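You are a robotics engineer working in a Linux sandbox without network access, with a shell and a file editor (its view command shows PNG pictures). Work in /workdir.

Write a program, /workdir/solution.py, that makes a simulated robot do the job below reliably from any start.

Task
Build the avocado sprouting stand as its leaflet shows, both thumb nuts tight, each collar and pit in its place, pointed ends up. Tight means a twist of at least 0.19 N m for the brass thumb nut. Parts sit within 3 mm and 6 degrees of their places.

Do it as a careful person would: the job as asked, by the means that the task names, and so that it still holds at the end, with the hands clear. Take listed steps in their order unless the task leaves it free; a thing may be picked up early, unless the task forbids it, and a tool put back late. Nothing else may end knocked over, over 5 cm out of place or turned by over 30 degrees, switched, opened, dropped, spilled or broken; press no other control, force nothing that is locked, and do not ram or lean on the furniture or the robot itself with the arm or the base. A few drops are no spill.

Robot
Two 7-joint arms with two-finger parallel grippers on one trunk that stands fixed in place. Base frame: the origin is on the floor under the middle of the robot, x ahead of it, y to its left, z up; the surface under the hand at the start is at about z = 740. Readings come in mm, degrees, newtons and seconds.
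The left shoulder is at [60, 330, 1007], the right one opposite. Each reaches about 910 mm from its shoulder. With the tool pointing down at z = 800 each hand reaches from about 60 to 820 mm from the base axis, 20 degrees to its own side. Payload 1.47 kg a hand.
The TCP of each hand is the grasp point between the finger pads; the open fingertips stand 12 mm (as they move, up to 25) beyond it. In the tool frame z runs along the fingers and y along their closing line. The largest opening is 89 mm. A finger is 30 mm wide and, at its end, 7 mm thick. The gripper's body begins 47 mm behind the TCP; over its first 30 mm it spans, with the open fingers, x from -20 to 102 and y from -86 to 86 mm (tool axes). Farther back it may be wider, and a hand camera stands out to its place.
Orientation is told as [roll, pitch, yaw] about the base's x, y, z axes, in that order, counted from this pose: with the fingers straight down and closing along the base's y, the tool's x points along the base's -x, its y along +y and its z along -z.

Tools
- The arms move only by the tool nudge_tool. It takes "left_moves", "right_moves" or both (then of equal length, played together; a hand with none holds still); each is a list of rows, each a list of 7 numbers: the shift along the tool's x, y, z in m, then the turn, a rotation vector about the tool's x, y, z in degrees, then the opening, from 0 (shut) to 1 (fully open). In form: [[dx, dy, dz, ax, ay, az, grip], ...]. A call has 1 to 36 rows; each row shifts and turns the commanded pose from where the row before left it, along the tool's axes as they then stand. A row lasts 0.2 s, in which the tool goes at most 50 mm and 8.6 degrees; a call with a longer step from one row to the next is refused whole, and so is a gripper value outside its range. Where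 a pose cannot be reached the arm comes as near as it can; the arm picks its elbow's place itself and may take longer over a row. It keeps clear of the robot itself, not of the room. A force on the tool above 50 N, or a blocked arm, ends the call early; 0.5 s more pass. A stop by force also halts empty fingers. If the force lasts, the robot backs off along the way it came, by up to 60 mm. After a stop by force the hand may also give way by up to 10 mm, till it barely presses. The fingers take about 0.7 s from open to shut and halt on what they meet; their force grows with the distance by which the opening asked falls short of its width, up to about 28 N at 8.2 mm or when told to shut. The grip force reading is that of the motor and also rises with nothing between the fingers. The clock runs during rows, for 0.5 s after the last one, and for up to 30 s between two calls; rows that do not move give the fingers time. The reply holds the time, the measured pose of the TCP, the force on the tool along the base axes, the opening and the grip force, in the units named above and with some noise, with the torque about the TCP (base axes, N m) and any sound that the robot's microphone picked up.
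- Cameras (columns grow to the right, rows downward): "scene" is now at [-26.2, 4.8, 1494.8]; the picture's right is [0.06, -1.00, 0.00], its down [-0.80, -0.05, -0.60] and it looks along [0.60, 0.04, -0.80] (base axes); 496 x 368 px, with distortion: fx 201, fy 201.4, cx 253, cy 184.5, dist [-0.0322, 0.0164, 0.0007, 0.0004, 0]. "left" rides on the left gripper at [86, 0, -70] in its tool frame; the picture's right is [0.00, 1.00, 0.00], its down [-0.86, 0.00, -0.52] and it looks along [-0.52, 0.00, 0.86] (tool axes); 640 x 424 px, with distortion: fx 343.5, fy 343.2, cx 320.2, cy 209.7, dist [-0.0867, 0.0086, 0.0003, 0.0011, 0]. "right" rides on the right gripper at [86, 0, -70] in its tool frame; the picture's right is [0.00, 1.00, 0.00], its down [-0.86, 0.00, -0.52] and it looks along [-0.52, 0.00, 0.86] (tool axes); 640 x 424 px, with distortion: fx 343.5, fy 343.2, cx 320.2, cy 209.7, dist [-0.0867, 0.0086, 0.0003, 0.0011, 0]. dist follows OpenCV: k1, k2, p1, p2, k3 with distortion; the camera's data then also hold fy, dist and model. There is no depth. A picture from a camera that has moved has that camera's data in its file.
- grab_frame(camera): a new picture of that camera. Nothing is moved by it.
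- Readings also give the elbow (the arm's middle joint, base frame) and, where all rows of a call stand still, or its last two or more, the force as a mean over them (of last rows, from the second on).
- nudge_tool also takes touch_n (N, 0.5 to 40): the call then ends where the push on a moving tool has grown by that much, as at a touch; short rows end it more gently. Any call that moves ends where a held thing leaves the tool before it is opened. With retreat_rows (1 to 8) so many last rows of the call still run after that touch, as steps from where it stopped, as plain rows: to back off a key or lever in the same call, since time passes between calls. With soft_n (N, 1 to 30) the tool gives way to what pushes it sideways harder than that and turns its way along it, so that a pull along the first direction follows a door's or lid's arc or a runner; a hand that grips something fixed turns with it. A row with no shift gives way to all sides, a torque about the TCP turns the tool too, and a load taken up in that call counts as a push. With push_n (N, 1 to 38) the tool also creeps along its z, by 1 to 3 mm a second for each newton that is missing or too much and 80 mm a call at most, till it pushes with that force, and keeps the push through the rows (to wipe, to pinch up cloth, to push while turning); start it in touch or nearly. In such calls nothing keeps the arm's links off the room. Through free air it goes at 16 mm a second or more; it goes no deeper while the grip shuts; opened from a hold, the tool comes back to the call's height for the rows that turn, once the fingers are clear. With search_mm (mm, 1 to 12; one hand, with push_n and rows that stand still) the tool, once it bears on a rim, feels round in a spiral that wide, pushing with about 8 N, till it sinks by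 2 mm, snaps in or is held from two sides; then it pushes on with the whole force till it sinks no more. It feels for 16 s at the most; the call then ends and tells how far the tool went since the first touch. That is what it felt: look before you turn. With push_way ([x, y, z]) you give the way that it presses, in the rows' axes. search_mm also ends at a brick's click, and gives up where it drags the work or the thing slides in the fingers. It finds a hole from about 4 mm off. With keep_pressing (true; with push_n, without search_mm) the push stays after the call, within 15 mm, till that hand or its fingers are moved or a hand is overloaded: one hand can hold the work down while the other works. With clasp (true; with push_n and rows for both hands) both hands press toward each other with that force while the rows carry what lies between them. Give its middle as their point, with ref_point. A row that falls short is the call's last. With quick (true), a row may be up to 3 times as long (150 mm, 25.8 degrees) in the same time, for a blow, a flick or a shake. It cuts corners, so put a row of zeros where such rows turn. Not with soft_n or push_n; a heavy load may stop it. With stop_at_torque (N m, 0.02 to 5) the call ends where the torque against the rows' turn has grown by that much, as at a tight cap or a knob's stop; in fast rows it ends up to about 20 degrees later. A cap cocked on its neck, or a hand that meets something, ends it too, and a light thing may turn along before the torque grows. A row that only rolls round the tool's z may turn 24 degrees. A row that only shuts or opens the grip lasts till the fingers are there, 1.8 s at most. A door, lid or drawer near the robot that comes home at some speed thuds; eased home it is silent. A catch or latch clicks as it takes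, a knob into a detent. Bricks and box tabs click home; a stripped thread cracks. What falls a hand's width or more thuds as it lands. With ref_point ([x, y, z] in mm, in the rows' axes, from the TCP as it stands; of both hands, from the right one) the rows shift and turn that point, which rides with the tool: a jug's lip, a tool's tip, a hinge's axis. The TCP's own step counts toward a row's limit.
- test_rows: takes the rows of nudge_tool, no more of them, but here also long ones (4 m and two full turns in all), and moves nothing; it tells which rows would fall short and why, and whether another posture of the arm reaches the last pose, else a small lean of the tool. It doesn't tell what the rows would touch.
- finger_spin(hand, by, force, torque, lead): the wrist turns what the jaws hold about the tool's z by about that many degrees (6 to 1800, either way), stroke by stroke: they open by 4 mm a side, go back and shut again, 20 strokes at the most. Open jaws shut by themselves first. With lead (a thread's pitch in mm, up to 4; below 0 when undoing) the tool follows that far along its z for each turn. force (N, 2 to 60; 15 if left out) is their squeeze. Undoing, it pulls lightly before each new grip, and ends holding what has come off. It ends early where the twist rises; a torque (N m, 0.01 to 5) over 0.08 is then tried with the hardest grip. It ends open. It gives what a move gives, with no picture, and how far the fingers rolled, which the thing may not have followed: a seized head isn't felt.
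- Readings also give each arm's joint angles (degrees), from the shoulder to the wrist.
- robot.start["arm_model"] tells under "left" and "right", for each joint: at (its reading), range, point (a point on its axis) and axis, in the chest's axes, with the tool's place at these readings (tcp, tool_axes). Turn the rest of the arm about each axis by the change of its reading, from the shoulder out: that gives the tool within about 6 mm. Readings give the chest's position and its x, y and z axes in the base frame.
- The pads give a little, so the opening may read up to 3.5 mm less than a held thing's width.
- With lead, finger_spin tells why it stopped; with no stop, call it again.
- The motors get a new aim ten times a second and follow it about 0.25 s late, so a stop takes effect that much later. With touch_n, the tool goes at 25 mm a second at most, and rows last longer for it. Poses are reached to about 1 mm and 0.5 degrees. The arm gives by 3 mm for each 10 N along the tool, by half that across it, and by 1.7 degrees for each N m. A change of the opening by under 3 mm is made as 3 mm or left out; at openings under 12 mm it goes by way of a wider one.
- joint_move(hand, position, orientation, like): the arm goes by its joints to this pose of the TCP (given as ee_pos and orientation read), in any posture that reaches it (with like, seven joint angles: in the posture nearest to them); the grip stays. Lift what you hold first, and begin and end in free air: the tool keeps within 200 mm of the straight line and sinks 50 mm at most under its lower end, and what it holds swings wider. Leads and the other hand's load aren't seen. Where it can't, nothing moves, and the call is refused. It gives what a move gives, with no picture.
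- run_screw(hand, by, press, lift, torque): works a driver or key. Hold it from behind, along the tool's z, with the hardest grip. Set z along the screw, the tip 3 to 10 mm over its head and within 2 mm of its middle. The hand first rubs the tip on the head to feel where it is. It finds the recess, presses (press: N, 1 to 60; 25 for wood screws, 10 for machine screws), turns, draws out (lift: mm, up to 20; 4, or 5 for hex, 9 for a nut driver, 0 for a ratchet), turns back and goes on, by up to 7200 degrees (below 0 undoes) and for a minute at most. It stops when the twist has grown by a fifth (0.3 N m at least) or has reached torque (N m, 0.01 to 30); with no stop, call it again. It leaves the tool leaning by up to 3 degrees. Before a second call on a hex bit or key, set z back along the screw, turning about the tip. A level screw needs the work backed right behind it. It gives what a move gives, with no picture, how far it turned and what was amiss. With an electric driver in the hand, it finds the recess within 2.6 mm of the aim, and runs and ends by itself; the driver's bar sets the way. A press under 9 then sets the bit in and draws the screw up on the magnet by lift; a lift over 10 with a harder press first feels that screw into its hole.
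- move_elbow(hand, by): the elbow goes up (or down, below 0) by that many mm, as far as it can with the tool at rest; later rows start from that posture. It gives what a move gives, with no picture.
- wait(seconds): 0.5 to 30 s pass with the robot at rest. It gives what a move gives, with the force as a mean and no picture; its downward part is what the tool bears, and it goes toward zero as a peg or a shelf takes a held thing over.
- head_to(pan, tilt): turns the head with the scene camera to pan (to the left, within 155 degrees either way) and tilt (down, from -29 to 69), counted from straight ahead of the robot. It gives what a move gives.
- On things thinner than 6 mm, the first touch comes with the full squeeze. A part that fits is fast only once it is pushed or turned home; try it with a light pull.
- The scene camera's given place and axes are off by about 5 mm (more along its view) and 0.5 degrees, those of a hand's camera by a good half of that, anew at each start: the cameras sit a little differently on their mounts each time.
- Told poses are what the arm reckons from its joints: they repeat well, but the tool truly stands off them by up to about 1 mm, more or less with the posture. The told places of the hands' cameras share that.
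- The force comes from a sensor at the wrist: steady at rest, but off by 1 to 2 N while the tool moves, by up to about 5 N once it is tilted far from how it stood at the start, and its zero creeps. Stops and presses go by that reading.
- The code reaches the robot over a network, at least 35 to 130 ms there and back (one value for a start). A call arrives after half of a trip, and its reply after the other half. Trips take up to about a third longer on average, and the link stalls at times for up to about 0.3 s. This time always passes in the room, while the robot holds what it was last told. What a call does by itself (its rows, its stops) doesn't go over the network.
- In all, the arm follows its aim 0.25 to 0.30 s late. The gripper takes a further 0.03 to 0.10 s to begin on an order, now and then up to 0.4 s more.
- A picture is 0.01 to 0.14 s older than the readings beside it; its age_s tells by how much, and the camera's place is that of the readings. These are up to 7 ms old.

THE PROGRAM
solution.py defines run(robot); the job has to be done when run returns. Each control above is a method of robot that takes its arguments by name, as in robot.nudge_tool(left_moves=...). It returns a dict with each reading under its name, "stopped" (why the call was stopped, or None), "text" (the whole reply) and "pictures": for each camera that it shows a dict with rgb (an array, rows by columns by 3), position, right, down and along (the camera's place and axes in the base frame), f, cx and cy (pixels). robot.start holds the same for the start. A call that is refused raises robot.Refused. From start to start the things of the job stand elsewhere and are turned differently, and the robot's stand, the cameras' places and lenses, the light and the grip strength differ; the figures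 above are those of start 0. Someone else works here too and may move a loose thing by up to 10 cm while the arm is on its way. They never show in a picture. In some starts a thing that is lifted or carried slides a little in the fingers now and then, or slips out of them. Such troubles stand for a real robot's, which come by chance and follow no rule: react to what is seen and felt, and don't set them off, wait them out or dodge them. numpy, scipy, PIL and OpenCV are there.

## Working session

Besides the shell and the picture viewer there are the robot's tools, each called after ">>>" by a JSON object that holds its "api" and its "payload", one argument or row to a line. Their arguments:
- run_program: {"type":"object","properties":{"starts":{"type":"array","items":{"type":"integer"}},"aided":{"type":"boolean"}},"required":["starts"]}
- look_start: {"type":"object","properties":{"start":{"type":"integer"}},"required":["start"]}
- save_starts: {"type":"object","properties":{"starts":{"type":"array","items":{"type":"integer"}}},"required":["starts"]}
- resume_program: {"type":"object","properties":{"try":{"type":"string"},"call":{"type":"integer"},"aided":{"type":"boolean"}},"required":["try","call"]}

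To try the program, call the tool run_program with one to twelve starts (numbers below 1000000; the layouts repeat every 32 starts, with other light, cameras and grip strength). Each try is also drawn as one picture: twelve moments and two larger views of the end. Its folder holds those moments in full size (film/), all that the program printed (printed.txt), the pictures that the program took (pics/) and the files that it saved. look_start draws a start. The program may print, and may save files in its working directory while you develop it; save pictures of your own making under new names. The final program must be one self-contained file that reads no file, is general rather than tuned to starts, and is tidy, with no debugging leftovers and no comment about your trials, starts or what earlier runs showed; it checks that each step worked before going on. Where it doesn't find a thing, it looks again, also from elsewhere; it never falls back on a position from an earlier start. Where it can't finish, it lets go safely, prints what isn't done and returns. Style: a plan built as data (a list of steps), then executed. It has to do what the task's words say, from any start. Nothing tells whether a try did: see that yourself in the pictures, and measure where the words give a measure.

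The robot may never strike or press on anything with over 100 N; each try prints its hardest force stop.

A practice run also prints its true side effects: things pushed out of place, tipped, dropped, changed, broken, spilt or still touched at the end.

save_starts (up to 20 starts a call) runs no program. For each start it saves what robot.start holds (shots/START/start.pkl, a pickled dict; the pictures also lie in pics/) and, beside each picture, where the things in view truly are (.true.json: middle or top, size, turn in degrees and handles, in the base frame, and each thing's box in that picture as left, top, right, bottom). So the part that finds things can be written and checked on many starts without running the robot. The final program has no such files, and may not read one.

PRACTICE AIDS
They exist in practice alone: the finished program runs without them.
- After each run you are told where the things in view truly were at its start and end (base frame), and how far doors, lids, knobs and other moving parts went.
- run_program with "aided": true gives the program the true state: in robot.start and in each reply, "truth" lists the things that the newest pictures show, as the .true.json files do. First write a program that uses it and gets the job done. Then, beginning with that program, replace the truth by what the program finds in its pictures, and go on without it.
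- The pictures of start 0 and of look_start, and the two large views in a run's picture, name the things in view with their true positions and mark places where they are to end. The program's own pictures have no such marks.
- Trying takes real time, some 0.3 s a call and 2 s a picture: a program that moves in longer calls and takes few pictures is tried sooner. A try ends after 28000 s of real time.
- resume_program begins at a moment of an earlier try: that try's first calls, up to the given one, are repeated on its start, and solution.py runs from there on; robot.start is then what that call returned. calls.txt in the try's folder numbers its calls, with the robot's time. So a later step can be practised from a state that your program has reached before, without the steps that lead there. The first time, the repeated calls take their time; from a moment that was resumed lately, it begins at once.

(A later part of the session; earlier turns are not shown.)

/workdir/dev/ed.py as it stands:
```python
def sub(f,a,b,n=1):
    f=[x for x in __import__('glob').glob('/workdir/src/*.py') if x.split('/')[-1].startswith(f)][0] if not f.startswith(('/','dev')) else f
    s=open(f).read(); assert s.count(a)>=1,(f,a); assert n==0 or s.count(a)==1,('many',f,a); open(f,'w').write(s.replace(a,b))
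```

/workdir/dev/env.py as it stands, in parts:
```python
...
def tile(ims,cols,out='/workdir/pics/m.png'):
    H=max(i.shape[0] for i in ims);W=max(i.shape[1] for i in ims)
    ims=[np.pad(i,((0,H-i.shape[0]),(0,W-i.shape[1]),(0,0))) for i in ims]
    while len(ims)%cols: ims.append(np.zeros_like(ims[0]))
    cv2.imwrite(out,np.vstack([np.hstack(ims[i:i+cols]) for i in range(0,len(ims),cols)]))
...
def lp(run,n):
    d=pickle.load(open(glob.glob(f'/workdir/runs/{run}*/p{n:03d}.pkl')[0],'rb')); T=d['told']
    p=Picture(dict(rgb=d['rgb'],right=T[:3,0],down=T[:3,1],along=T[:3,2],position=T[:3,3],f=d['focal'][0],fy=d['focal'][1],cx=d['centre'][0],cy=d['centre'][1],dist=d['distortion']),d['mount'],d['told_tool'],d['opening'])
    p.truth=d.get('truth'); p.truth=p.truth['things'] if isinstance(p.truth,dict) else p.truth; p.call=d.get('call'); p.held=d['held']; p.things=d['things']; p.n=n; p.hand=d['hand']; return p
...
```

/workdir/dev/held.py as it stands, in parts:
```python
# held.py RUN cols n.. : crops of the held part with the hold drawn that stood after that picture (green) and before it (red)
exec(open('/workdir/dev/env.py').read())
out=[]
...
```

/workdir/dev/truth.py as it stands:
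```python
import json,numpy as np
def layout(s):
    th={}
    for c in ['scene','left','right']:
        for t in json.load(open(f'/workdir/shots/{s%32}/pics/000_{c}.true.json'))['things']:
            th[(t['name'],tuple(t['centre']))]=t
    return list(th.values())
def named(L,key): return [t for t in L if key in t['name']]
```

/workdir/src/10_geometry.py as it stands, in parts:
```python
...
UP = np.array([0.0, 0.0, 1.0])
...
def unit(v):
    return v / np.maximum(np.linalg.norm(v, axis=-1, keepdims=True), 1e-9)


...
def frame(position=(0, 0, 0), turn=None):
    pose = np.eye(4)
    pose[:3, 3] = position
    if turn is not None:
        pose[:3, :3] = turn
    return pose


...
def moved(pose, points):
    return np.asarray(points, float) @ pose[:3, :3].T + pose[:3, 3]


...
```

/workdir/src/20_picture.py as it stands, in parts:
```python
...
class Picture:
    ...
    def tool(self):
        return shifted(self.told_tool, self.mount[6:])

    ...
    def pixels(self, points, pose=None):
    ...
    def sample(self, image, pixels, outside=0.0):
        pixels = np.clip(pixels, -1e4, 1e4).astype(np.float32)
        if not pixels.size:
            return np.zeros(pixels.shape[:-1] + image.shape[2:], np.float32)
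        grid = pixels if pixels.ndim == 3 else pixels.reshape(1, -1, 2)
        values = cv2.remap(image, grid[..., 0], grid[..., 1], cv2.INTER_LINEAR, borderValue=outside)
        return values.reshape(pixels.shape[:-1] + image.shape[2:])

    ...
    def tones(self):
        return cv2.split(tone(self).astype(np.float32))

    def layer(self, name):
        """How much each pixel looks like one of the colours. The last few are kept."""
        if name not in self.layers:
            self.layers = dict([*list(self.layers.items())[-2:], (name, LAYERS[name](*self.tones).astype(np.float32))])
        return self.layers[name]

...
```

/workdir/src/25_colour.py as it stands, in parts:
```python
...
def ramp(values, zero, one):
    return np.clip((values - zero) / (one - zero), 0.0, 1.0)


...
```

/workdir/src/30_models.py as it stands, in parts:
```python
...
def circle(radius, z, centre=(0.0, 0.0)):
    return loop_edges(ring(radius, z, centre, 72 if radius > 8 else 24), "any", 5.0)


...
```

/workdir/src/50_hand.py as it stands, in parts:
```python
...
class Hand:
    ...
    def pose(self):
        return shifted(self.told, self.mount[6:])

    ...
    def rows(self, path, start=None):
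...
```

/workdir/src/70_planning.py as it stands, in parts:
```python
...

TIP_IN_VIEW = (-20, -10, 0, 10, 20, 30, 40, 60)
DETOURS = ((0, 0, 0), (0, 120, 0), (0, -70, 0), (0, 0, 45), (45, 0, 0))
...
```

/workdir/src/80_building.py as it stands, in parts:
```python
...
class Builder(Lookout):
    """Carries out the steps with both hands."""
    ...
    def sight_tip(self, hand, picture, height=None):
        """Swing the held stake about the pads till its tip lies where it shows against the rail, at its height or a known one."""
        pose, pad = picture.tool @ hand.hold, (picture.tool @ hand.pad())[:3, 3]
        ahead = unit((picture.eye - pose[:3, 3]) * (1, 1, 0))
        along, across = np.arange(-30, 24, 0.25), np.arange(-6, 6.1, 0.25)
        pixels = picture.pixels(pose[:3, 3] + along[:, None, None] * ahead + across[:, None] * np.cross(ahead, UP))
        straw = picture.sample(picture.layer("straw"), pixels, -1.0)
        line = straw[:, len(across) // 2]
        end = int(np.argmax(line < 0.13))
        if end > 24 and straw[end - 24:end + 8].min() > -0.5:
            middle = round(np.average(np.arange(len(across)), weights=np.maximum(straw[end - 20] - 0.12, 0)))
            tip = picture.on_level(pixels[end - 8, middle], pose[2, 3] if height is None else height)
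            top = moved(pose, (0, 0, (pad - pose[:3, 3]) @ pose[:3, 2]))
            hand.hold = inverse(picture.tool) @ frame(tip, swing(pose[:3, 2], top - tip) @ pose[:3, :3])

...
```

```bash
cd /workdir && for d in runs/024* runs/025* runs/026* runs/027*; do echo == $d; awk '/STEP .* the stake/{f=1} f' $d/log.txt | grep -E "MOVE|LOWER|  tip|TROUBLE" | cut -c1-170 | head -6; done
```

```text
== runs/024_start182
  MOVE STAKE [ 739.2 -319.9  751.3] right final=True to [658.3  24.5 746. ] cost 75 [180.  30.   0.] c7 [-96.  30.   0.] c8
TROUBLE the part slipped out of the fingers
  MOVE STAKE [ 741.  -319.8  751.2] right final=True to [658.3  24.5 746. ] cost 75 [-180.   30.    0.] c6 [-96.  30.   0.] c8
    tip p864 [-0.3  1.8 -0. ] from hole [ 1.2  1.6 11.7]
    tip p865 [-0.1 -0.9  1.4] from hole [ 0.2 -0.8 -0. ]
LOWER STAKE True pecks 1 [-0.4  0.2 -0.2] tilt 0.2
== runs/024_start183
== runs/024_start184
  MOVE STAKE [ 716.4 -330.5  751.4] right final=True to [654.3   6.3 746.1] cost 5 [180.  10.  -1.] c2 [-151.   10.    0.] c3
TROUBLE the part is not where it was seen
  MOVE STAKE [ 716.4 -330.3  751.1] right final=True to [654.3   6.3 746.1] cost 5 [-180.    9.    0.] c2 [-151.   10.    0.] c3
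TROUBLE the part slipped out of the fingers
  MOVE STAKE [595.7  42.  765.8] left final=False to [360. 300. 743.] cost 101 [43. 13.  0.] c11 [90. 20.  0.] c20
TROUBLE the part is not where it was seen
== runs/024_start185
  MOVE STAKE [ 741.  -379.5  752. ] right final=True to [667.4 -48.3 746. ] cost 15 [180.  10.  -0.] c2 [-120.   10.   -0.] c13
TROUBLE the part slipped out of the fingers
  MOVE STAKE [ 692.4 -371.8  744.4] right final=False to [400. 140. 743.] cost 104 [159.   1.  -0.] c12 [-90.  -0.  -0.] c15
LOWER STAKE True pecks 0 [ 0.7 -0.7 10.1] tilt 0.1
  MOVE STAKE [400.1 138.4 742.9] left final=True to [667.4 -48.3 746. ] cost 63 [ 90. -30.   0.] c30 [170.  60.   0.] c32
    tip p169 [-0.7 -0.8 -0. ] from hole [ 1.3 -1.9 10.8]
== runs/024_start186
  MOVE STAKE [ 750.7 -416.5  752. ] right final=True to [671.9 -84.4 746. ] cost 5 [-180.   10.    0.] c3 [-160.   10.   -0.] c2
TROUBLE the part slipped out of the fingers
TROUBLE the part is nowhere in sight
TROUBLE the part is nowhere in sight
TROUBLE the part is nowhere in sight
TROUBLE the part is nowhere in sight
== runs/024_start188
  MOVE STAKE [ 741.2 -322.   752. ] right final=True to [655.1  -6.8 746. ] cost 87 [-180.   30.    0.] c7 [137.  30.   0.] c20
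TROUBLE the part slipped out of the fingers
  MOVE STAKE [ 741.4 -320.7  751.1] right final=True to [655.1  -6.8 746. ] cost 88 [-180.   32.    0.] c7 [137.  30.   0.] c20
    tip p213 [ 1.9 -1.8 -0. ] from hole [ 1.6 -3.2 11.3]
    tip p214 [-1.7 -0.2  1. ] from hole [-2.1  0.4 -0. ]
LOWER STAKE True pecks 1 [-0.4  1.5 -0.3] tilt 0.1
== runs/024_start189
  MOVE RACK [ 725.2 -300.   740.3] right final=False to [ 725.2 -260.   740.3] cost 55 [-84.   0.  -0.] c3 [-84.   0.  -0.] c3
  MOVE STAKE [ 754.2 -403.8  744.3] right final=True to [649.6 -49.6 746. ] cost 60 [ 52. -30.   0.] c29 [170.  60.   0.] c31
TROUBLE the part is not where it was seen
  MOVE STAKE [ 754.1 -403.5  743.2] right final=True to [649.6 -49.6 746. ] cost 72 [ 51. -30.   0.] c41 [170.  60.   0.] c31
TROUBLE the part is not where it was seen
TROUBLE the part is nowhere in sight
== runs/024_start191
  MOVE STAKE [ 743.4 -183.6  750.8] left final=True to [667.3 151.6 746. ] cost 60 [151.  59.   1.] c25 [75. 60.  0.] c35
TROUBLE the part slipped out of the fingers
  MOVE BASE [646.1 190.5 740. ] left final=False to [626.1 190.5 740. ] cost 23 [-90. -15.  -0.] c4 [-90. -15.  -0.] c4
TROUBLE there is no free way for the hand
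TROUBLE there is no free way for the hand
TROUBLE there is no free way for the hand
== runs/025_start193
  MOVE STAKE [ 748.  -298.9  752. ] right final=True to [653.6 -34.5 746.1] cost 15 [-180.   10.    0.] c2 [-122.   10.    0.] c12
    tip p136 [4.4 7.3 0. ] from hole [ 4.9  6.6 10.8]
LOWER STAKE True pecks 0 [-0.4 -1.4 -1.1] tilt 0.1
== runs/025_start195
  MOVE STAKE [ 727.3 -258.8  752. ] left final=True to [666.   53.6 746. ] cost 58 [135.  60.   0.] c28 [89. 60.  0.] c30
TROUBLE the stand is not where it was
LOWER STAKE True pecks 0 [ 1.4 -1.2 10.1] tilt 0.3
  MOVE STAKE [ 728.1 -259.1  750.7] left final=True to [666.1  53.4 746. ] cost 61 [135.  58.  -0.] c31 [89. 60.  0.] c30
    tip p120 [0. 0. 0.] from hole [ 1.2  0.5 10.2]
    tip p121 [0. 0. 0.] from hole [ 0.1  0.2 -1.4]
== runs/025_start196
  MOVE STAKE [ 725.4 -349.2  752. ] right final=True to [658.1 -21.3 746. ] cost 9 [-180.   10.   -0.] c2 [-117.   10.   -0.] c8
TROUBLE the part is not where it was seen
  MOVE STAKE [ 725.9 -351.8  751.1] right final=True to [658.1 -21.3 746. ] cost 9 [165.  10.  -2.] c2 [-117.   10.   -0.] c8
    tip p147 [1.2 2.5 0. ] from hole [ 0.8  3.4 10.2]
LOWER STAKE True pecks 0 [ 1.   2.2 -1.7] tilt 0.2
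== runs/025_start199
  MOVE STAKE [ 663.4 -465.9  752. ] right final=True to [ 649.5 -163.5  746. ] cost 4 [165.  -0.  -0.] c1 [-120.   -0.   -0.] c3
    tip p183 [ 5.6 10.1 -0. ] from hole [ 4.7 10.8 11.2]
LOWER STAKE True pecks 1 [-0.1 -0.4  1.2] tilt 1.3
== runs/025_start201
  MOVE STAKE [ 747.4 -332.9  752. ] right final=True to [666.1   0.6 746. ] cost 17 [-180.   10.    0.] c2 [-120.   10.   -0.] c15
    tip p110 [ 4.   6.9 -0. ] from hole [3.2 5.5 9.7]
LOWER STAKE True pecks 0 [-0.6 -0.6  1.2] tilt 0.2
== runs/025_start205
  MOVE STAKE [ 711.3 -362.8  752. ] right final=True to [643.8 -30.4 746.1] cost 24 [-180.   -0.   -0.] c3 [-113.   -0.    0.] c22
    tip p119 [ 4.7 10.8  0. ] from hole [ 5.8 10.3 11.7]
LOWER STAKE True pecks 0 [1.5 2.3 0.3] tilt 0.3
== runs/025_start215
== runs/025_start223
  MOVE STAKE [399.4  99.3 743. ] left final=True to [666.3 150.  746. ] cost 56 [ 90. -30.  -0.] c24 [170.  60.   0.] c32
    tip p120 [ 4.1 -1.  -0. ] from hole [ 5.5 -3.4 11.4]
LOWER STAKE True pecks 0 [-0.4 -1.1 -0.9] tilt 0.3
== runs/026_start226
  MOVE STAKE [ 712.9 -384.5  752. ] right final=True to [668.6 -48.3 746. ] cost 8 [180.  10.  -0.] c2 [-120.   10.   -0.] c6
TROUBLE the part is not where it was seen
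  MOVE STAKE [ 712.2 -386.1  751.2] right final=True to [668.6 -48.3 746. ] cost 8 [165.   9.  -1.] c2 [-120.   10.   -0.] c6
    tip p136 [ 4.5  8.1 -0. ] from hole [ 4.8  8.5 10.8]
LOWER STAKE True pecks 0 [ 0.6  0.3 -3.3] tilt 0.1
== runs/026_start229
  MOVE STAKE [ 672.6 -378.6  752. ] right final=True to [656.2 -36.5 746. ] cost 11 [-180.   10.    0.] c1 [-118.   10.    0.] c10
    tip p113 [ 3.5  6.3 -0. ] from hole [ 3.9  6.8 12.1]
    tip p114 [-0.6 -0.7 -0.8] from hole [-1.  -0.4 -0. ]
LOWER STAKE True pecks 1 [-0.4 -0.9 -0.2] tilt 0.3
== runs/026_start230
  MOVE STAKE [ 746.3 -380.8  752. ] right final=True to [660.2 -43.3 746. ] cost 13 [-180.   10.    0.] c2 [-121.   10.   -0.] c11
    tip p120 [3.4 7.3 0. ] from hole [ 3.9  6.9 10.7]
LOWER STAKE True pecks 0 [-0.2 -0.4  0.2] tilt 0.2
== runs/026_start232
  MOVE STAKE [ 724.6 -398.9  751. ] right final=True to [685.  -57.6 746.1] cost 8 [180.   8.  -0.] c2 [-123.   10.   -0.] c6
TROUBLE the part is not where it was seen
  MOVE STAKE [ 725.2 -398.3  751.1] right final=True to [685.  -57.6 746.1] cost 8 [-180.    8.    2.] c2 [-123.   10.   -0.] c6
    tip p200 [2.4 3.8 0. ] from hole [ 1.8  3.6 11.4]
LOWER STAKE True pecks 0 [ 1.   0.5 -2.2] tilt 0.1
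== runs/026_start235
  MOVE STAKE [ 720.4 -383.   752. ] right final=True to [666.6 -12.3 746. ] cost 106 [-180.   40.    0.] c11 [164.  40.   0.] c34
    tip p112 [0. 0. 0.] from hole [-0.6 -1.  11.4]
    tip p113 [0. 0. 0.] from hole [ 1.5 -0.3 -0.6]
    tip p114 [0. 0. 0.] from hole [-0.7  0.2 -0.2]
    tip p115 [0. 0. 0.] from hole [-0.3 -0.2 -0.2]
    tip p116 [0. 0. 0.] from hole [ 0.5 -1.3 -0.4]
== runs/026_start236
  MOVE STAKE [ 739.5 -394.5  752. ] right final=True to [707.9  26.3 746. ] cost 71 [-180.   60.    0.] c25 [146.  60.   0.] c46
TROUBLE the stand is not where it was
TROUBLE there is no free way for the hand
  MOVE STAKE [720.   23.8 761.9] left final=True to [707.8  25.6 746. ] cost 22 [ 98.  34. -11.] c11 [100.  30.   0.] c12
    tip p122 [-1.   3.9  0. ] from hole [-1.6  3.3 10. ]
LOWER STAKE True pecks 0 [ 0.3 -1.4 -0.5] tilt 0.1
== runs/026_start238
  MOVE STAKE [ 771.3 -467.3  752. ] right final=True to [ 656.6 -106.4  746. ] cost 25 [165.  20.  -0.] c4 [108.  20.   0.] c21
    tip p117 [-0.1  0.2 -0. ] from hole [-0.1  0.7 11.4]
LOWER STAKE True pecks 0 [ 0.2  0.6 -0.1] tilt 0.1
== runs/026_start239
  MOVE STAKE [ 702.4 -379.8  752. ] right final=True to [687.9 -64.9 746. ] cost 18 [180.  10.   0.] c1 [-125.   10.   -0.] c17
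    tip p110 [-0.1  0.7 -0. ] from hole [-1.1  1.6  9.8]
LOWER STAKE True pecks 0 [1.4 1.4 0.2] tilt 0.3
== runs/027_start224
  MOVE STAKE [ 747.3 -346.1  752. ] right final=True to [669.4  -9.7 746. ] cost 86 [-180.   30.    0.] c7 [136.  30.   0.] c20
    tip p121 [ 1.6 -2.   0. ] from hole [-0.2 -2.5 12. ]
LOWER STAKE True pecks 0 [0.3 0.9 0.1] tilt 0.4
== runs/027_start240
  MOVE STAKE [ 723.  -480.7  752. ] right final=True to [ 684.9 -147.3  746.1] cost 77 [165.  30.   0.] c7 [119.  30.   0.] c11
    tip p113 [ 1.3 -2.4  0. ] from hole [ 1.5 -2.7 10.7]
LOWER STAKE True pecks 1 [-0.4  0.1 -0.4] tilt 1.2
== runs/027_start241
  MOVE STAKE [ 733.3 -447.4  752. ] right final=True to [643.7 -93.2 746. ] cost 29 [165.  10.   0.] c2 [89. 10.  0.] c27
    tip p108 [-0.2 -2.   0. ] from hole [ 0.4 -1.4 12. ]
LOWER STAKE True pecks 0 [ 0.8 -1.6 -1.9] tilt 0.2
TROUBLE the part does not sit right
  MOVE leafy [ 623.7 -134.7  852.8] right final=True to [ 622.9 -132.5  852.5] cost 97 [111. -45.  -6.] c42 [104. -50.   0.] c30
== runs/027_start242
  MOVE STAKE [ 712.8 -435.5  752. ] right final=True to [632.9   6.4 746. ] cost 4 [165.  10.  -0.] c2 [-139.   10.   -0.] c2
    tip p164 [0. 0. 0.] from hole [ 1.4 -1.1 10.2]
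    tip p165 [1.3 0.9 0.2] from hole [ 3.1  1.  -0. ]
    tip p166 [4.  3.1 0.2] from hole [ 3.3  3.1 -0. ]
LOWER STAKE True pecks 2 [-1.  -0.2  0. ] tilt 0.1
== runs/027_start243
  MOVE STAKE [ 699.9 -422.5  752. ] right final=True to [656.  -45.2 746. ] cost 53 [165.  40.  -0.] c11 [121.  40.   0.] c41
    tip p237 [0. 0. 0.] from hole [ 1.5 -1.  11.4]
    tip p238 [0. 0. 0.] from hole [-0.2 -0.3 -0.2]
    tip p239 [0. 0. 0.] from hole [-0.  -0.9 -0.2]
    tip p240 [0. 0. 0.] from hole [ 1.1 -0.9 -0. ]
    tip p241 [0. 0. 0.] from hole [-1.4 -1.7 -0.2]
== runs/027_start244
  MOVE STAKE [ 746.9 -420.9  752. ] right final=True to [666.2 -76.3 746. ] cost 68 [165.  40.  -0.] c12 [124.  40.   0.] c57
    tip p168 [0. 0. 0.] from hole [-1.  -0.5 10.6]
    tip p169 [0. 0. 0.] from hole [-1.1 -1.3  0.2]
    tip p170 [0. 0. 0.] from hole [-0.6 -0.9  0. ]
    tip p171 [0. 0. 0.] from hole [-0.1  1.  -0. ]
    tip p172 [0. 0. 0.] from hole [ 1.1  0.5 -0.1]
== runs/027_start245
  MOVE STAKE [ 724.9 -377.4  752. ] right final=True to [649.3 -10.8 746. ] cost 86 [-180.   30.    0.] c7 [132.  30.   0.] c19
    tip p139 [0.7 0.3 0. ] from hole [ 0.9  1.3 11.1]
LOWER STAKE True pecks 0 [ 0.4  0.1 -0.2] tilt 0.2
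== runs/027_start246
  MOVE STAKE [ 741.5 -280.9  752. ] left final=True to [659.2  26.6 746.1] cost 118 [135.  60.   0.] c31 [116.  60.   0.] c27
    tip p135 [0.1 0.9 0. ] from hole [ 0.5  0.6 10.9]
LOWER STAKE True pecks 0 [ 0.8 -0.8 -0. ] tilt 0.2
```

```bash
cd /workdir && cat dev/env.py; cat > dev/t_tip.py <<'E'
exec(open('/workdir/dev/env.py').read())
out=[]
for a in sys.argv[2:]:
    run,n=a.split(':'); n=int(n); p=lp(run,n); pose=p.tool@p.held[1]
    c=p.pixels(pose[None,:3,3])[0]; k=5
    x0,y0=int(c[0])-46,int(c[1])-46
    im=cv2.resize(p.rgb[y0:y0+92,x0:x0+92],None,fx=k,fy=k,interpolation=cv2.INTER_CUBIC)
    for z in (0,20,40,80,120,160,200):
        q=(p.pixels(moved(pose,np.array([[0,0,z]])))[0]-(x0,y0)+.5)*k; cv2.circle(im,tuple(q.round().astype(int)),2,(255,0,0) if z else (0,0,255),-1)
    cv2.putText(im,a[-9:],(4,14),0,.5,(255,0,0)); out.append(im)
tile(out,int(sys.argv[1]))
E
python dev/t_tip.py 4 026_start235:112 027_start243:237 027_start244:168 027_start242:164 025_start195:120 027_start246:135 025_start223:120 027_start245:139
```

```text
import sys,glob,pickle,os,time,json
sys.path.insert(0,'/workdir/dev')
for _f in sorted(glob.glob('/workdir/src/*.py')): exec(compile(open(_f).read(),_f,'exec'))
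from truth import layout,named
np.set_printoptions(precision=2,suppress=True,linewidth=200)
def load(f,mount=None):
    data,_,r=pickle.load(open(f,'rb'))
    h=min(('left','right'),key=lambda h:np.linalg.norm(np.array(r[h+'_ee_pos'])-data['position']))
    tool=frame(r[h+'_ee_pos'],Rotation.from_euler('xyz',r[h+'_orientation'],degrees=True).as_matrix()@TOOL_DOWN)
    p=Picture(data,np.zeros(9) if mount is None else mount,tool,r[h+'_gripper_width']); p.hand=h; p.name=f; return p
def draw(p,pose,edges,matches=None,scale=2,im=None):
    if im is None: im=cv2.resize(p.rgb[:,:,::-1].copy(),None,fx=scale,fy=scale,interpolation=cv2.INTER_CUBIC)
    f=lambda u:(int((u[0]+.5)*scale),int((u[1]+.5)*scale))
    for e in edges:
        for u in p.pixels(moved(pose,e.points)): cv2.circle(im,f(np.clip(u,-5000,5000)),1,(0,255,0),-1)
    if matches is not None:
        for u in matches.targets: cv2.circle(im,f(u),1,(0,0,255),-1)
    return im
def tile(ims,cols,out='/workdir/pics/m.png'):
    H=max(i.shape[0] for i in ims);W=max(i.shape[1] for i in ims)
    ims=[np.pad(i,((0,H-i.shape[0]),(0,W-i.shape[1]),(0,0))) for i in ims]
    while len(ims)%cols: ims.append(np.zeros_like(ims[0]))
    cv2.imwrite(out,np.vstack([np.hstack(ims[i:i+cols]) for i in range(0,len(ims),cols)]))
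def dd(s): return f'/workdir/runs/007_start33' if s==33 else f'/workdir/runs/008_start{s}'
SURV=(33,34,35,39,41,42,48,50,55)
def survey(s,cal=False,names=('near','far','midfar','midnear')):
    C=pickle.load(open('/workdir/dev/cal.pkl','rb')); out=[]
    for h in ('left','right'):
        m=np.r_[C[(s,h)][0],0,0,0] if cal else np.zeros(9)
        out+=[load(f'{dd(s)}/{h}_{n}.pkl',m) for n in names if os.path.exists(f'{dd(s)}/{h}_{n}.pkl')]
    return out
KIND={k:v for k,v in list(globals().items()) if isinstance(v,Kind)}; KIND.update(COLLARS); KIND.update(PITS)
def lp(run,n):
    d=pickle.load(open(glob.glob(f'/workdir/runs/{run}*/p{n:03d}.pkl')[0],'rb')); T=d['told']
    p=Picture(dict(rgb=d['rgb'],right=T[:3,0],down=T[:3,1],along=T[:3,2],position=T[:3,3],f=d['focal'][0],fy=d['focal'][1],cx=d['centre'][0],cy=d['centre'][1],dist=d['distortion']),d['mount'],d['told_tool'],d['opening'])
    p.truth=d.get('truth'); p.truth=p.truth['things'] if isinstance(p.truth,dict) else p.truth; p.call=d.get('call'); p.held=d['held']; p.things=d['things']; p.n=n; p.hand=d['hand']; return p
def six(T): return np.r_[T[:3,3],rotation_vector(T[:3,:3])]

def scene_of(p):
    S=Scene()
    for n,T,g in p.things:
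        t=S.add(KIND[n],T); t.goal=g; t.name=n
        if n=='BASE': S.base=t
    return S
def pics(run): return sorted(int(f[-7:-4]) for f in glob.glob(glob.glob(f'/workdir/runs/{run}*')[0]+'/p[0-9]*.pkl'))
```

View /workdir/pics/m.png

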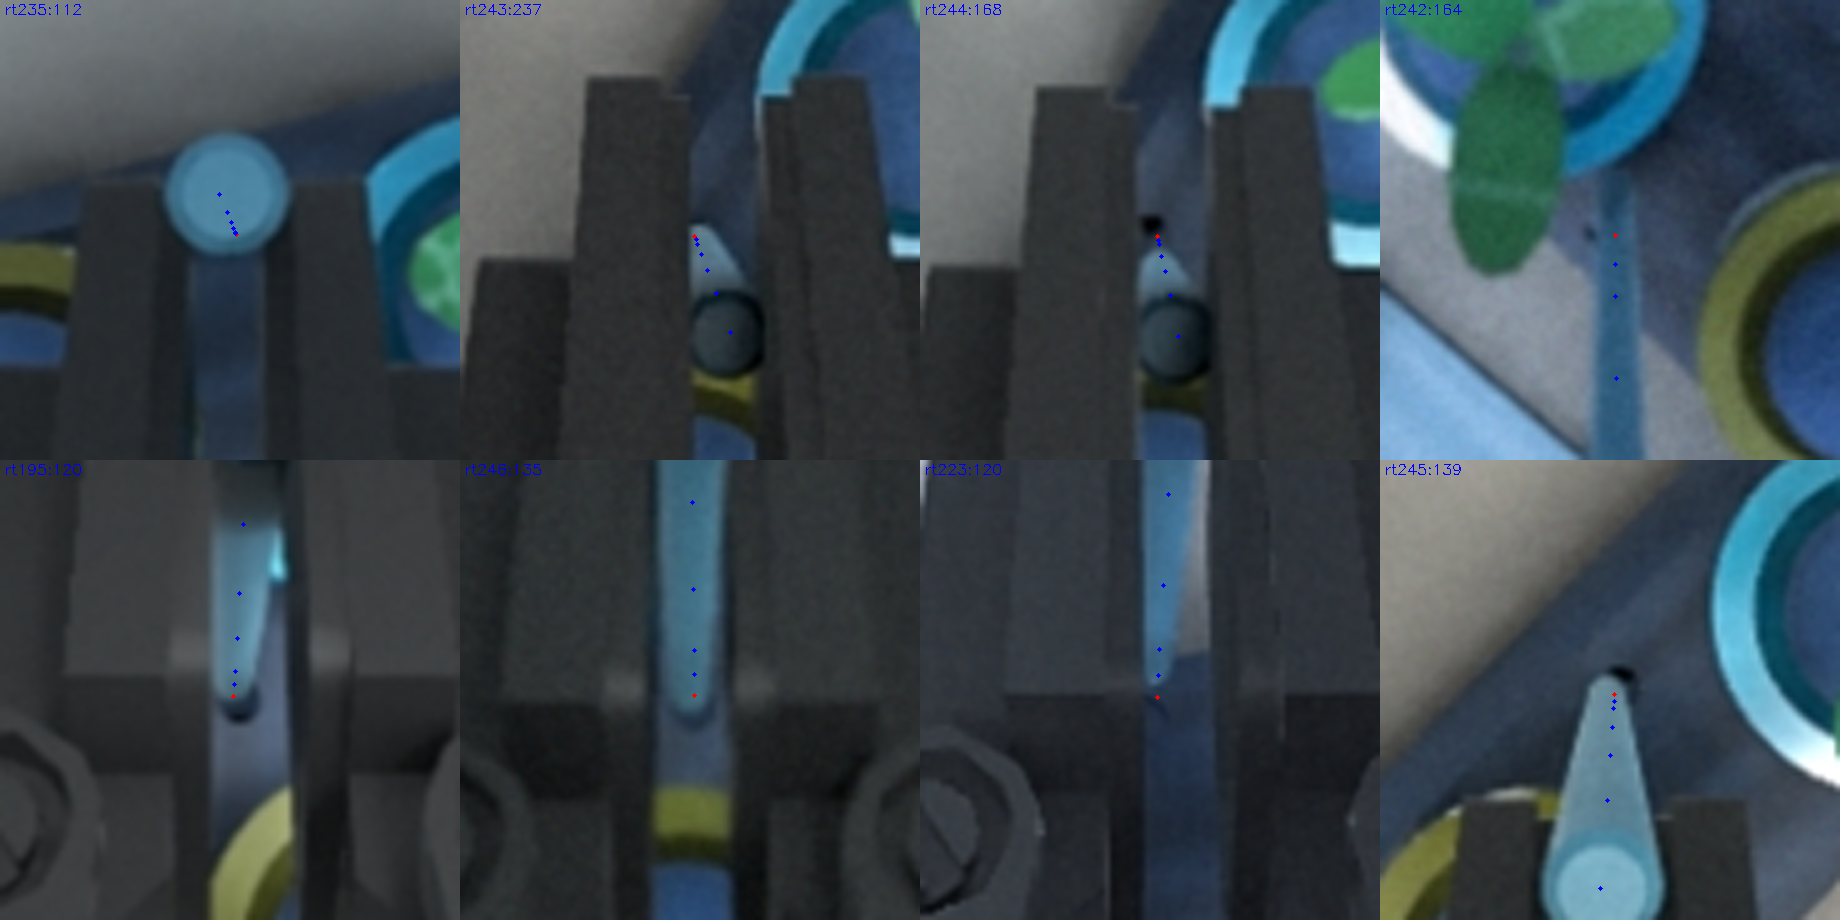

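```bash
cd /workdir && cat src/20_picture.py | sed -n 1,110p; cat src/25_colour.py
```

```text
# ---------------------------------------------------------------- pictures and edge fitting


class Picture:
    """One camera frame. Its pose follows the latest calibration: the camera's shift and turn on its mount, then the arm's offset."""

    def __init__(self, data, mount, tool=None, opening=0.0):
        self.rgb = np.asarray(data["rgb"])
        u, _, vt = np.linalg.svd(np.array([data["right"], data["down"], data["along"]], float).T)
        self.told = frame(data["position"], u @ vt)
        self.focal = np.array([data["f"], data.get("fy", data["f"])], float)
        self.centre = np.array([data["cx"], data["cy"]], float)
        self.distortion = np.array(data.get("dist", np.zeros(5)), float)
        self.mount, self.told_tool, self.opening = mount, tool, opening
        self.smooth = cv2.GaussianBlur(self.rgb.astype(np.float32), (0, 0), 0.6)
        self.layers = {}

    @property
    def pose(self):
        return self.mounted(self.mount)

    def mounted(self, mount):
        return shifted(self.told @ offset(mount[:6]), mount[6:])

    @property
    def tool(self):
        return shifted(self.told_tool, self.mount[6:])

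    @property
    def eye(self):
        return self.pose[:3, 3]

    @property
    def flat(self):
        """Whether it looks so nearly level that it cannot tell how far off a thing is."""
        return self.told[2, 2] > -0.6

    def pixels(self, points, pose=None):
        pose = self.pose if pose is None else pose
        q = (np.asarray(points, float) - pose[:3, 3]) @ pose[:3, :3]
        depth = np.maximum(q[..., 2], 1.0)
        x, y = q[..., 0] / depth, q[..., 1] / depth
        k1, k2, p1, p2, k3 = self.distortion
        r2 = np.minimum(x * x + y * y, 3.0)
        gain = 1 + r2 * (k1 + r2 * (k2 + r2 * k3))
        bent = np.stack([x * gain + 2 * p1 * x * y + p2 * (r2 + 2 * x * x),
                         y * gain + p1 * (r2 + 2 * y * y) + 2 * p2 * x * y], -1)
        return bent * self.focal + self.centre

    def rays(self, pixels):
        pixels = np.asarray(pixels, float)
        plain = cv2.undistortPointsIter(((pixels - self.centre) / self.focal).reshape(-1, 1, 2), np.eye(3),
                                        self.distortion, None, None, (3, 30, 1e-7)).reshape(-1, 2)
        return unit(np.c_[plain, np.ones(len(plain))] @ self.pose[:3, :3].T).reshape(pixels.shape[:-1] + (3,))

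    def on_level(self, pixels, z):
        rays = self.rays(pixels)
        return self.eye + rays * ((z - self.eye[2]) / np.minimum(rays[..., 2], -0.02))[..., None]

    def sample(self, image, pixels, outside=0.0):
        pixels = np.clip(pixels, -1e4, 1e4).astype(np.float32)
        if not pixels.size:
            return np.zeros(pixels.shape[:-1] + image.shape[2:], np.float32)
        grid = pixels if pixels.ndim == 3 else pixels.reshape(1, -1, 2)
        values = cv2.remap(image, grid[..., 0], grid[..., 1], cv2.INTER_LINEAR, borderValue=outside)
        return values.reshape(pixels.shape[:-1] + image.shape[2:])

    def cover(self, pieces, grow=0):
        """The mask of what convex pieces, given by their corner points, cover."""
        mask = np.zeros(self.rgb.shape[:2], np.uint8)
        pose = self.pose
        for points in pieces:
            points = points[(points - pose[:3, 3]) @ pose[:3, 2] > 12]
            if len(points) > 2:
                corners = np.clip(self.pixels(points, pose), -3000, 3000) * 16
                cv2.fillConvexPoly(mask, cv2.convexHull(corners.astype(np.int32)), 1, shift=4)
        return cv2.dilate(mask, np.ones((2 * grow + 1,) * 2, np.uint8)) > 0

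    def clear(self):
        """1 where neither the fingers nor the picture's border are in the way."""
        mask = np.zeros(self.rgb.shape[:2], np.float32)
        mask[3:-3, 3:-3] = 1
        mask[self.cover([moved(self.tool, p) for p in finger_pieces(self.opening)], 4)] = 0
        return mask

    def tones(self):
        return cv2.split(tone(self).astype(np.float32))

    def layer(self, name):
        """How much each pixel looks like one of the colours. The last few are kept."""
        if name not in self.layers:
            self.layers = dict([*list(self.layers.items())[-2:], (name, LAYERS[name](*self.tones).astype(np.float32))])
        return self.layers[name]

    def recalibrated(self):
        vars(self).pop("clear", None)


class Edges:
    """Points on a model's edges (in its own frame), their directions, and the layer that is high to their left."""

    def __init__(self, points, tangents, layer):
        self.points, self.tangents, self.layer = points, tangents, layer

    def where(self, keep):
        return Edges(self.points[keep], self.tangents[keep], self.layer)


# ---------------------------------------------------------------- colours


def ramp(values, zero, one):
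    return np.clip((values - zero) / (one - zero), 0.0, 1.0)


def tone(picture):
    """Redness, blueness and lightness (all logarithmic), counted from the table top's colour, which is about as grey as the fingers."""
    logs = np.log(picture.smooth + 8)
    values = np.dstack([logs[..., 0] - logs[..., 1], logs[..., 2] - logs[..., 1], logs[..., 1]])
    rows, columns = np.mgrid[2:values.shape[0]:5, 2:values.shape[1]:5]
    spots = picture.on_level(np.dstack([columns, rows]), TABLE)
    some = cv2.blur(values, (3, 3))[rows, columns]
    clear = picture.clear[rows, columns] > 0
    fingers = some[~clear & (some[..., 2] < math.log(75))]
    cast = np.median(fingers[:, :2], 0) + (-0.055, 0.05) if len(fingers) > 50 else (0.01, -0.05)
    grey = clear & (np.abs(some[..., :2] - cast).max(2) < 0.12) & (some[..., 2] > math.log(55)) & (some[..., 2] < math.log(240))
    near = grey & (spots[..., 0] > 240) & (spots[..., 0] < 800) & (np.abs(spots[..., 1]) < 560)
    some = some[near if near.sum() > 150 else grey]
    if len(some) < 20:
        return values - (*cast, 5.0)
    counts, reds, blues = np.histogram2d(some[:, 0], some[:, 1], 70, [[-0.35, 0.35]] * 2)
    i, j = np.unravel_index(ndimage.gaussian_filter(counts, 1.5).argmax(), counts.shape)
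    return values - np.median(some[np.hypot(some[:, 0] - reds[i] - 0.005, some[:, 1] - blues[j] - 0.005) < 0.04], 0)


LAYERS = {
    "dark": lambda red, blue, light: -1.5 * light,
    "black": lambda red, blue, light: ramp(light, -0.5, -1.1),
    "walnut": lambda red, blue, light: ramp(red, 0.06, 0.18) * ramp(blue + 0.9 * red, -0.14, -0.05) * ramp(light, 0.25, 0.0),
    "pine": lambda red, blue, light: (ramp(blue, -0.12, -0.24) * ramp(blue, -0.7, -0.55) * ramp(blue + 1.3 * red, 0.03, -0.04)
                                      * ramp(red, -0.02, 0.04)),
    "paper": lambda red, blue, light: cv2.morphologyEx(ramp(light, 0.08, 0.32) * ramp(blue, -0.25, -0.15),
                                                       cv2.MORPH_CLOSE, np.ones((5, 5))),
    "table": lambda red, blue, light: ramp(np.hypot(red, 0.6 * blue), 0.1, 0.06) * ramp(light, -0.7, -0.5),
    "brass": lambda red, blue, light: ramp(blue, -0.35, -0.7) * ramp(red, -0.05, 0.03) * ramp(red, 0.58, 0.45),
    "yellow": lambda red, blue, light: ramp(blue, -0.35, -0.65) * ramp(red, -0.05, 0.03) * ramp(red, 0.58, 0.45),
    "teal": lambda red, blue, light: ramp(red, -0.15, -0.42) * ramp(blue, -0.3, -0.15),
    "white": lambda red, blue, light: ramp(light, -0.05, 0.3) * ramp(np.hypot(red - 0.02, blue + 0.03), 0.17, 0.09),
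    "glass": lambda red, blue, light: (ramp(-red - 0.6 * blue, 0.005, 0.08) * ramp(-red - 0.6 * blue, 0.35, 0.25)
                                       * ramp(red, 0.06, 0.02)),
    "tint": lambda red, blue, light: -red - 0.6 * blue,
    "pit": lambda red, blue, light: ramp(red, 0.2, 0.34) * ramp(blue, -0.22, -0.34) * ramp(blue, -0.75, -0.6),
    "stem": lambda red, blue, light: ramp(red, 0.12, 0.04) * ramp(blue, -0.08, -0.3) * ramp(light, 0.1, -0.15),
    "root": lambda red, blue, light: ramp(blue, -0.06, -0.16) * ramp(light, -0.4, -0.1) * ramp(red, 0.2, 0.14),
    "bamboo": lambda red, blue, light: ramp(blue, -0.15, -0.5),
    "straw": lambda red, blue, light: np.exp(light) * (1 - np.exp(blue)),
}
```

```bash
cd /workdir && cat > dev/t_tip2.py <<'E'
exec(open('/workdir/dev/env.py').read())
out=[]
for a in sys.argv[2:]:
    run,n=a.split(':'); n=int(n); p=lp(run,n); pose=p.tool@p.held[1]
    ahead = unit((p.eye - pose[:3, 3]) * (1, 1, 0))
    along, across = np.arange(-30, 24, 0.25), np.arange(-6, 6.1, 0.25)
    pixels = p.pixels(pose[:3, 3] + along[:, None, None] * ahead + across[:, None] * np.cross(ahead, UP))
    straw = p.sample(p.layer("straw"), pixels, -1.0)
    im=np.hstack([p.sample(p.rgb,pixels)[...,::-1],np.dstack([np.clip(straw*400,0,255)]*2+[(straw>0.13)*255]).astype(np.uint8)])
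    im=cv2.resize(im,None,fx=2,fy=2); cv2.putText(im,a[-7:],(4,14),0,.5,(255,255,255)); out.append(im)
tile(out,int(sys.argv[1]))
E
python dev/t_tip2.py 8 026_start235:112 027_start243:237 027_start244:168 027_start242:164 025_start195:120 027_start246:135 025_start223:120 027_start245:139 027_start243:238 027_start244:169 027_start242:165 025_start195:121 025_start199:183 027_start241:108 026_start238:117 026_start236:122
```

```text
(no output)
```

View /workdir/pics/m.png

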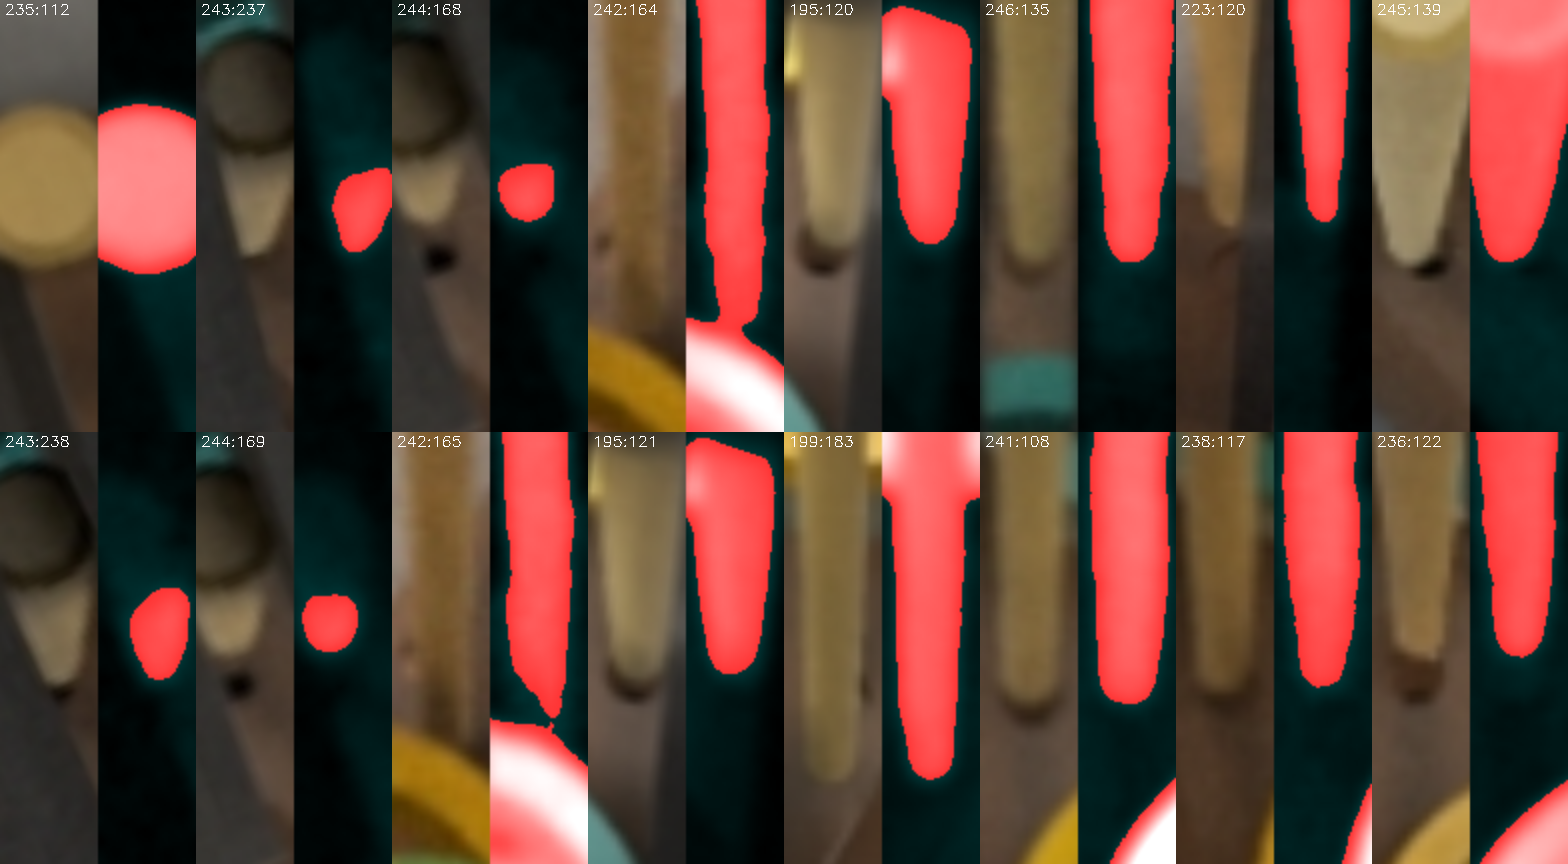

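```bash
cd /workdir && cat > /tmp/e.py <<'E'
exec(open('dev/ed.py').read())
sub('25','''np.exp(light) * (1 - np.exp(blue)),''','''np.exp(light) * (1 - np.exp(blue)) * ramp(blue, -1.3, -1.0),''')
sub('80','''        line = straw[:, len(across) // 2]
        end = int(np.argmax(line < 0.13))
        if end > 24 and straw[end - 24:end + 8].min() > -0.5:
            middle = round(np.average(np.arange(len(across)), weights=np.maximum(straw[end - 20] - 0.12, 0)))
            tip''','''        stretches = ndimage.find_objects(ndimage.label(straw[:, len(across) // 2] > 0.13)[0])
        length, end = max(((rows.stop - rows.start, rows.stop) for rows, in stretches), default=(0, 0))
        if length > 20 and end < len(along) and straw[end - 20:end + 8].min() > -0.5:
            middle = round(np.average(np.arange(len(across)), weights=np.maximum(straw[end - 14] - 0.12, 0)))
            tip''')
sub('70','TIP_IN_VIEW = (-20, -10, 0, 10, 20, 30, 40, 60)','TIP_IN_VIEW = (-20, -10, 0, 10, 20, 30, 60)')
E
python /tmp/e.py; cat > dev/t_tip2.py <<'E'
exec(open('/workdir/dev/env.py').read())
out=[]
class H: 
    def pad(s): return frame((0,0,0))
for a in sys.argv[2:]:
    run,n=a.split(':'); n=int(n); p=lp(run,n); pose=p.tool@p.held[1]
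    ahead = unit((p.eye - pose[:3, 3]) * (1, 1, 0))
    along, across = np.arange(-30, 24, 0.25), np.arange(-6, 6.1, 0.25)
    pixels = p.pixels(pose[:3, 3] + along[:, None, None] * ahead + across[:, None] * np.cross(ahead, UP))
    straw = p.sample(p.layer("straw"), pixels, -1.0)
    h=H(); h.hold=p.held[1]; Builder.sight_tip(None,h,p); d=(p.tool@h.hold-pose)[:3,3]; print(a,d, p.sample(p.tones[1],pixels)[[60,90,110],24])
    im=np.hstack([p.sample(p.rgb,pixels)[...,::-1],np.dstack([np.clip(straw*400,0,255)]*2+[(straw>0.13)*255]).astype(np.uint8)])
    im=cv2.resize(im,None,fx=2,fy=2); cv2.putText(im,a[-7:],(4,14),0,.5,(255,255,255)); cv2.circle(im,(int(49+8*d@np.cross(ahead,UP)),int(240+8*d@ahead)),3,(255,0,0),-1); out.append(im)
tile(out,int(sys.argv[1]))
E
python dev/t_tip2.py 8 026_start235:112 027_start243:237 027_start244:168 027_start242:164 025_start195:120 027_start246:135 025_start223:120 027_start245:139 027_start243:238 027_start244:169 027_start242:165 025_start195:121 025_start199:183 027_start241:108 026_start238:117 026_start236:122
```

```text
026_start235:112 [-2.25 -0.08  0.  ] [-0.45 -0.47 -0.46]
027_start243:237 [-2.48 -0.69 -0.  ] [-0.2  -0.22 -0.25]
027_start244:168 [-3.07  3.92 -0.  ] [-0.28 -0.29 -0.24]
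027_start242:164 [ 7.06 11.54  0.  ] [-0.49 -0.5  -0.5 ]
025_start195:120 [-0.43 -1.46  0.  ] [-0.38 -0.36 -0.34]
027_start246:135 [0.13 0.89 0.  ] [-0.46 -0.43 -0.42]
025_start223:120 [ 4.13 -1.01 -0.  ] [-0.48 -0.42 -0.31]
027_start245:139 [0.93 0.44 0.  ] [-0.33 -0.31 -0.3 ]
027_start243:238 [-2.29 -0.24 -0.  ] [-0.26 -0.26 -0.28]
027_start244:169 [-3.32  4.03 -0.  ] [-0.28 -0.29 -0.25]
027_start242:165 [ 1.44  0.64 -0.  ] [-0.53 -0.51 -0.52]
025_start195:121 [-0.7  -1.68  0.  ] [-0.39 -0.37 -0.33]
025_start199:183 [ 5.59 10.05 -0.  ] [-0.48 -0.46 -0.46]
027_start241:108 [-0.17 -2.01  0.  ] [-0.47 -0.46 -0.45]
026_start238:117 [-0.08  0.24 -0.  ] [-0.49 -0.45 -0.44]
026_start236:122 [-1.01  3.88 -0.  ] [-0.41 -0.42 -0.32]
```

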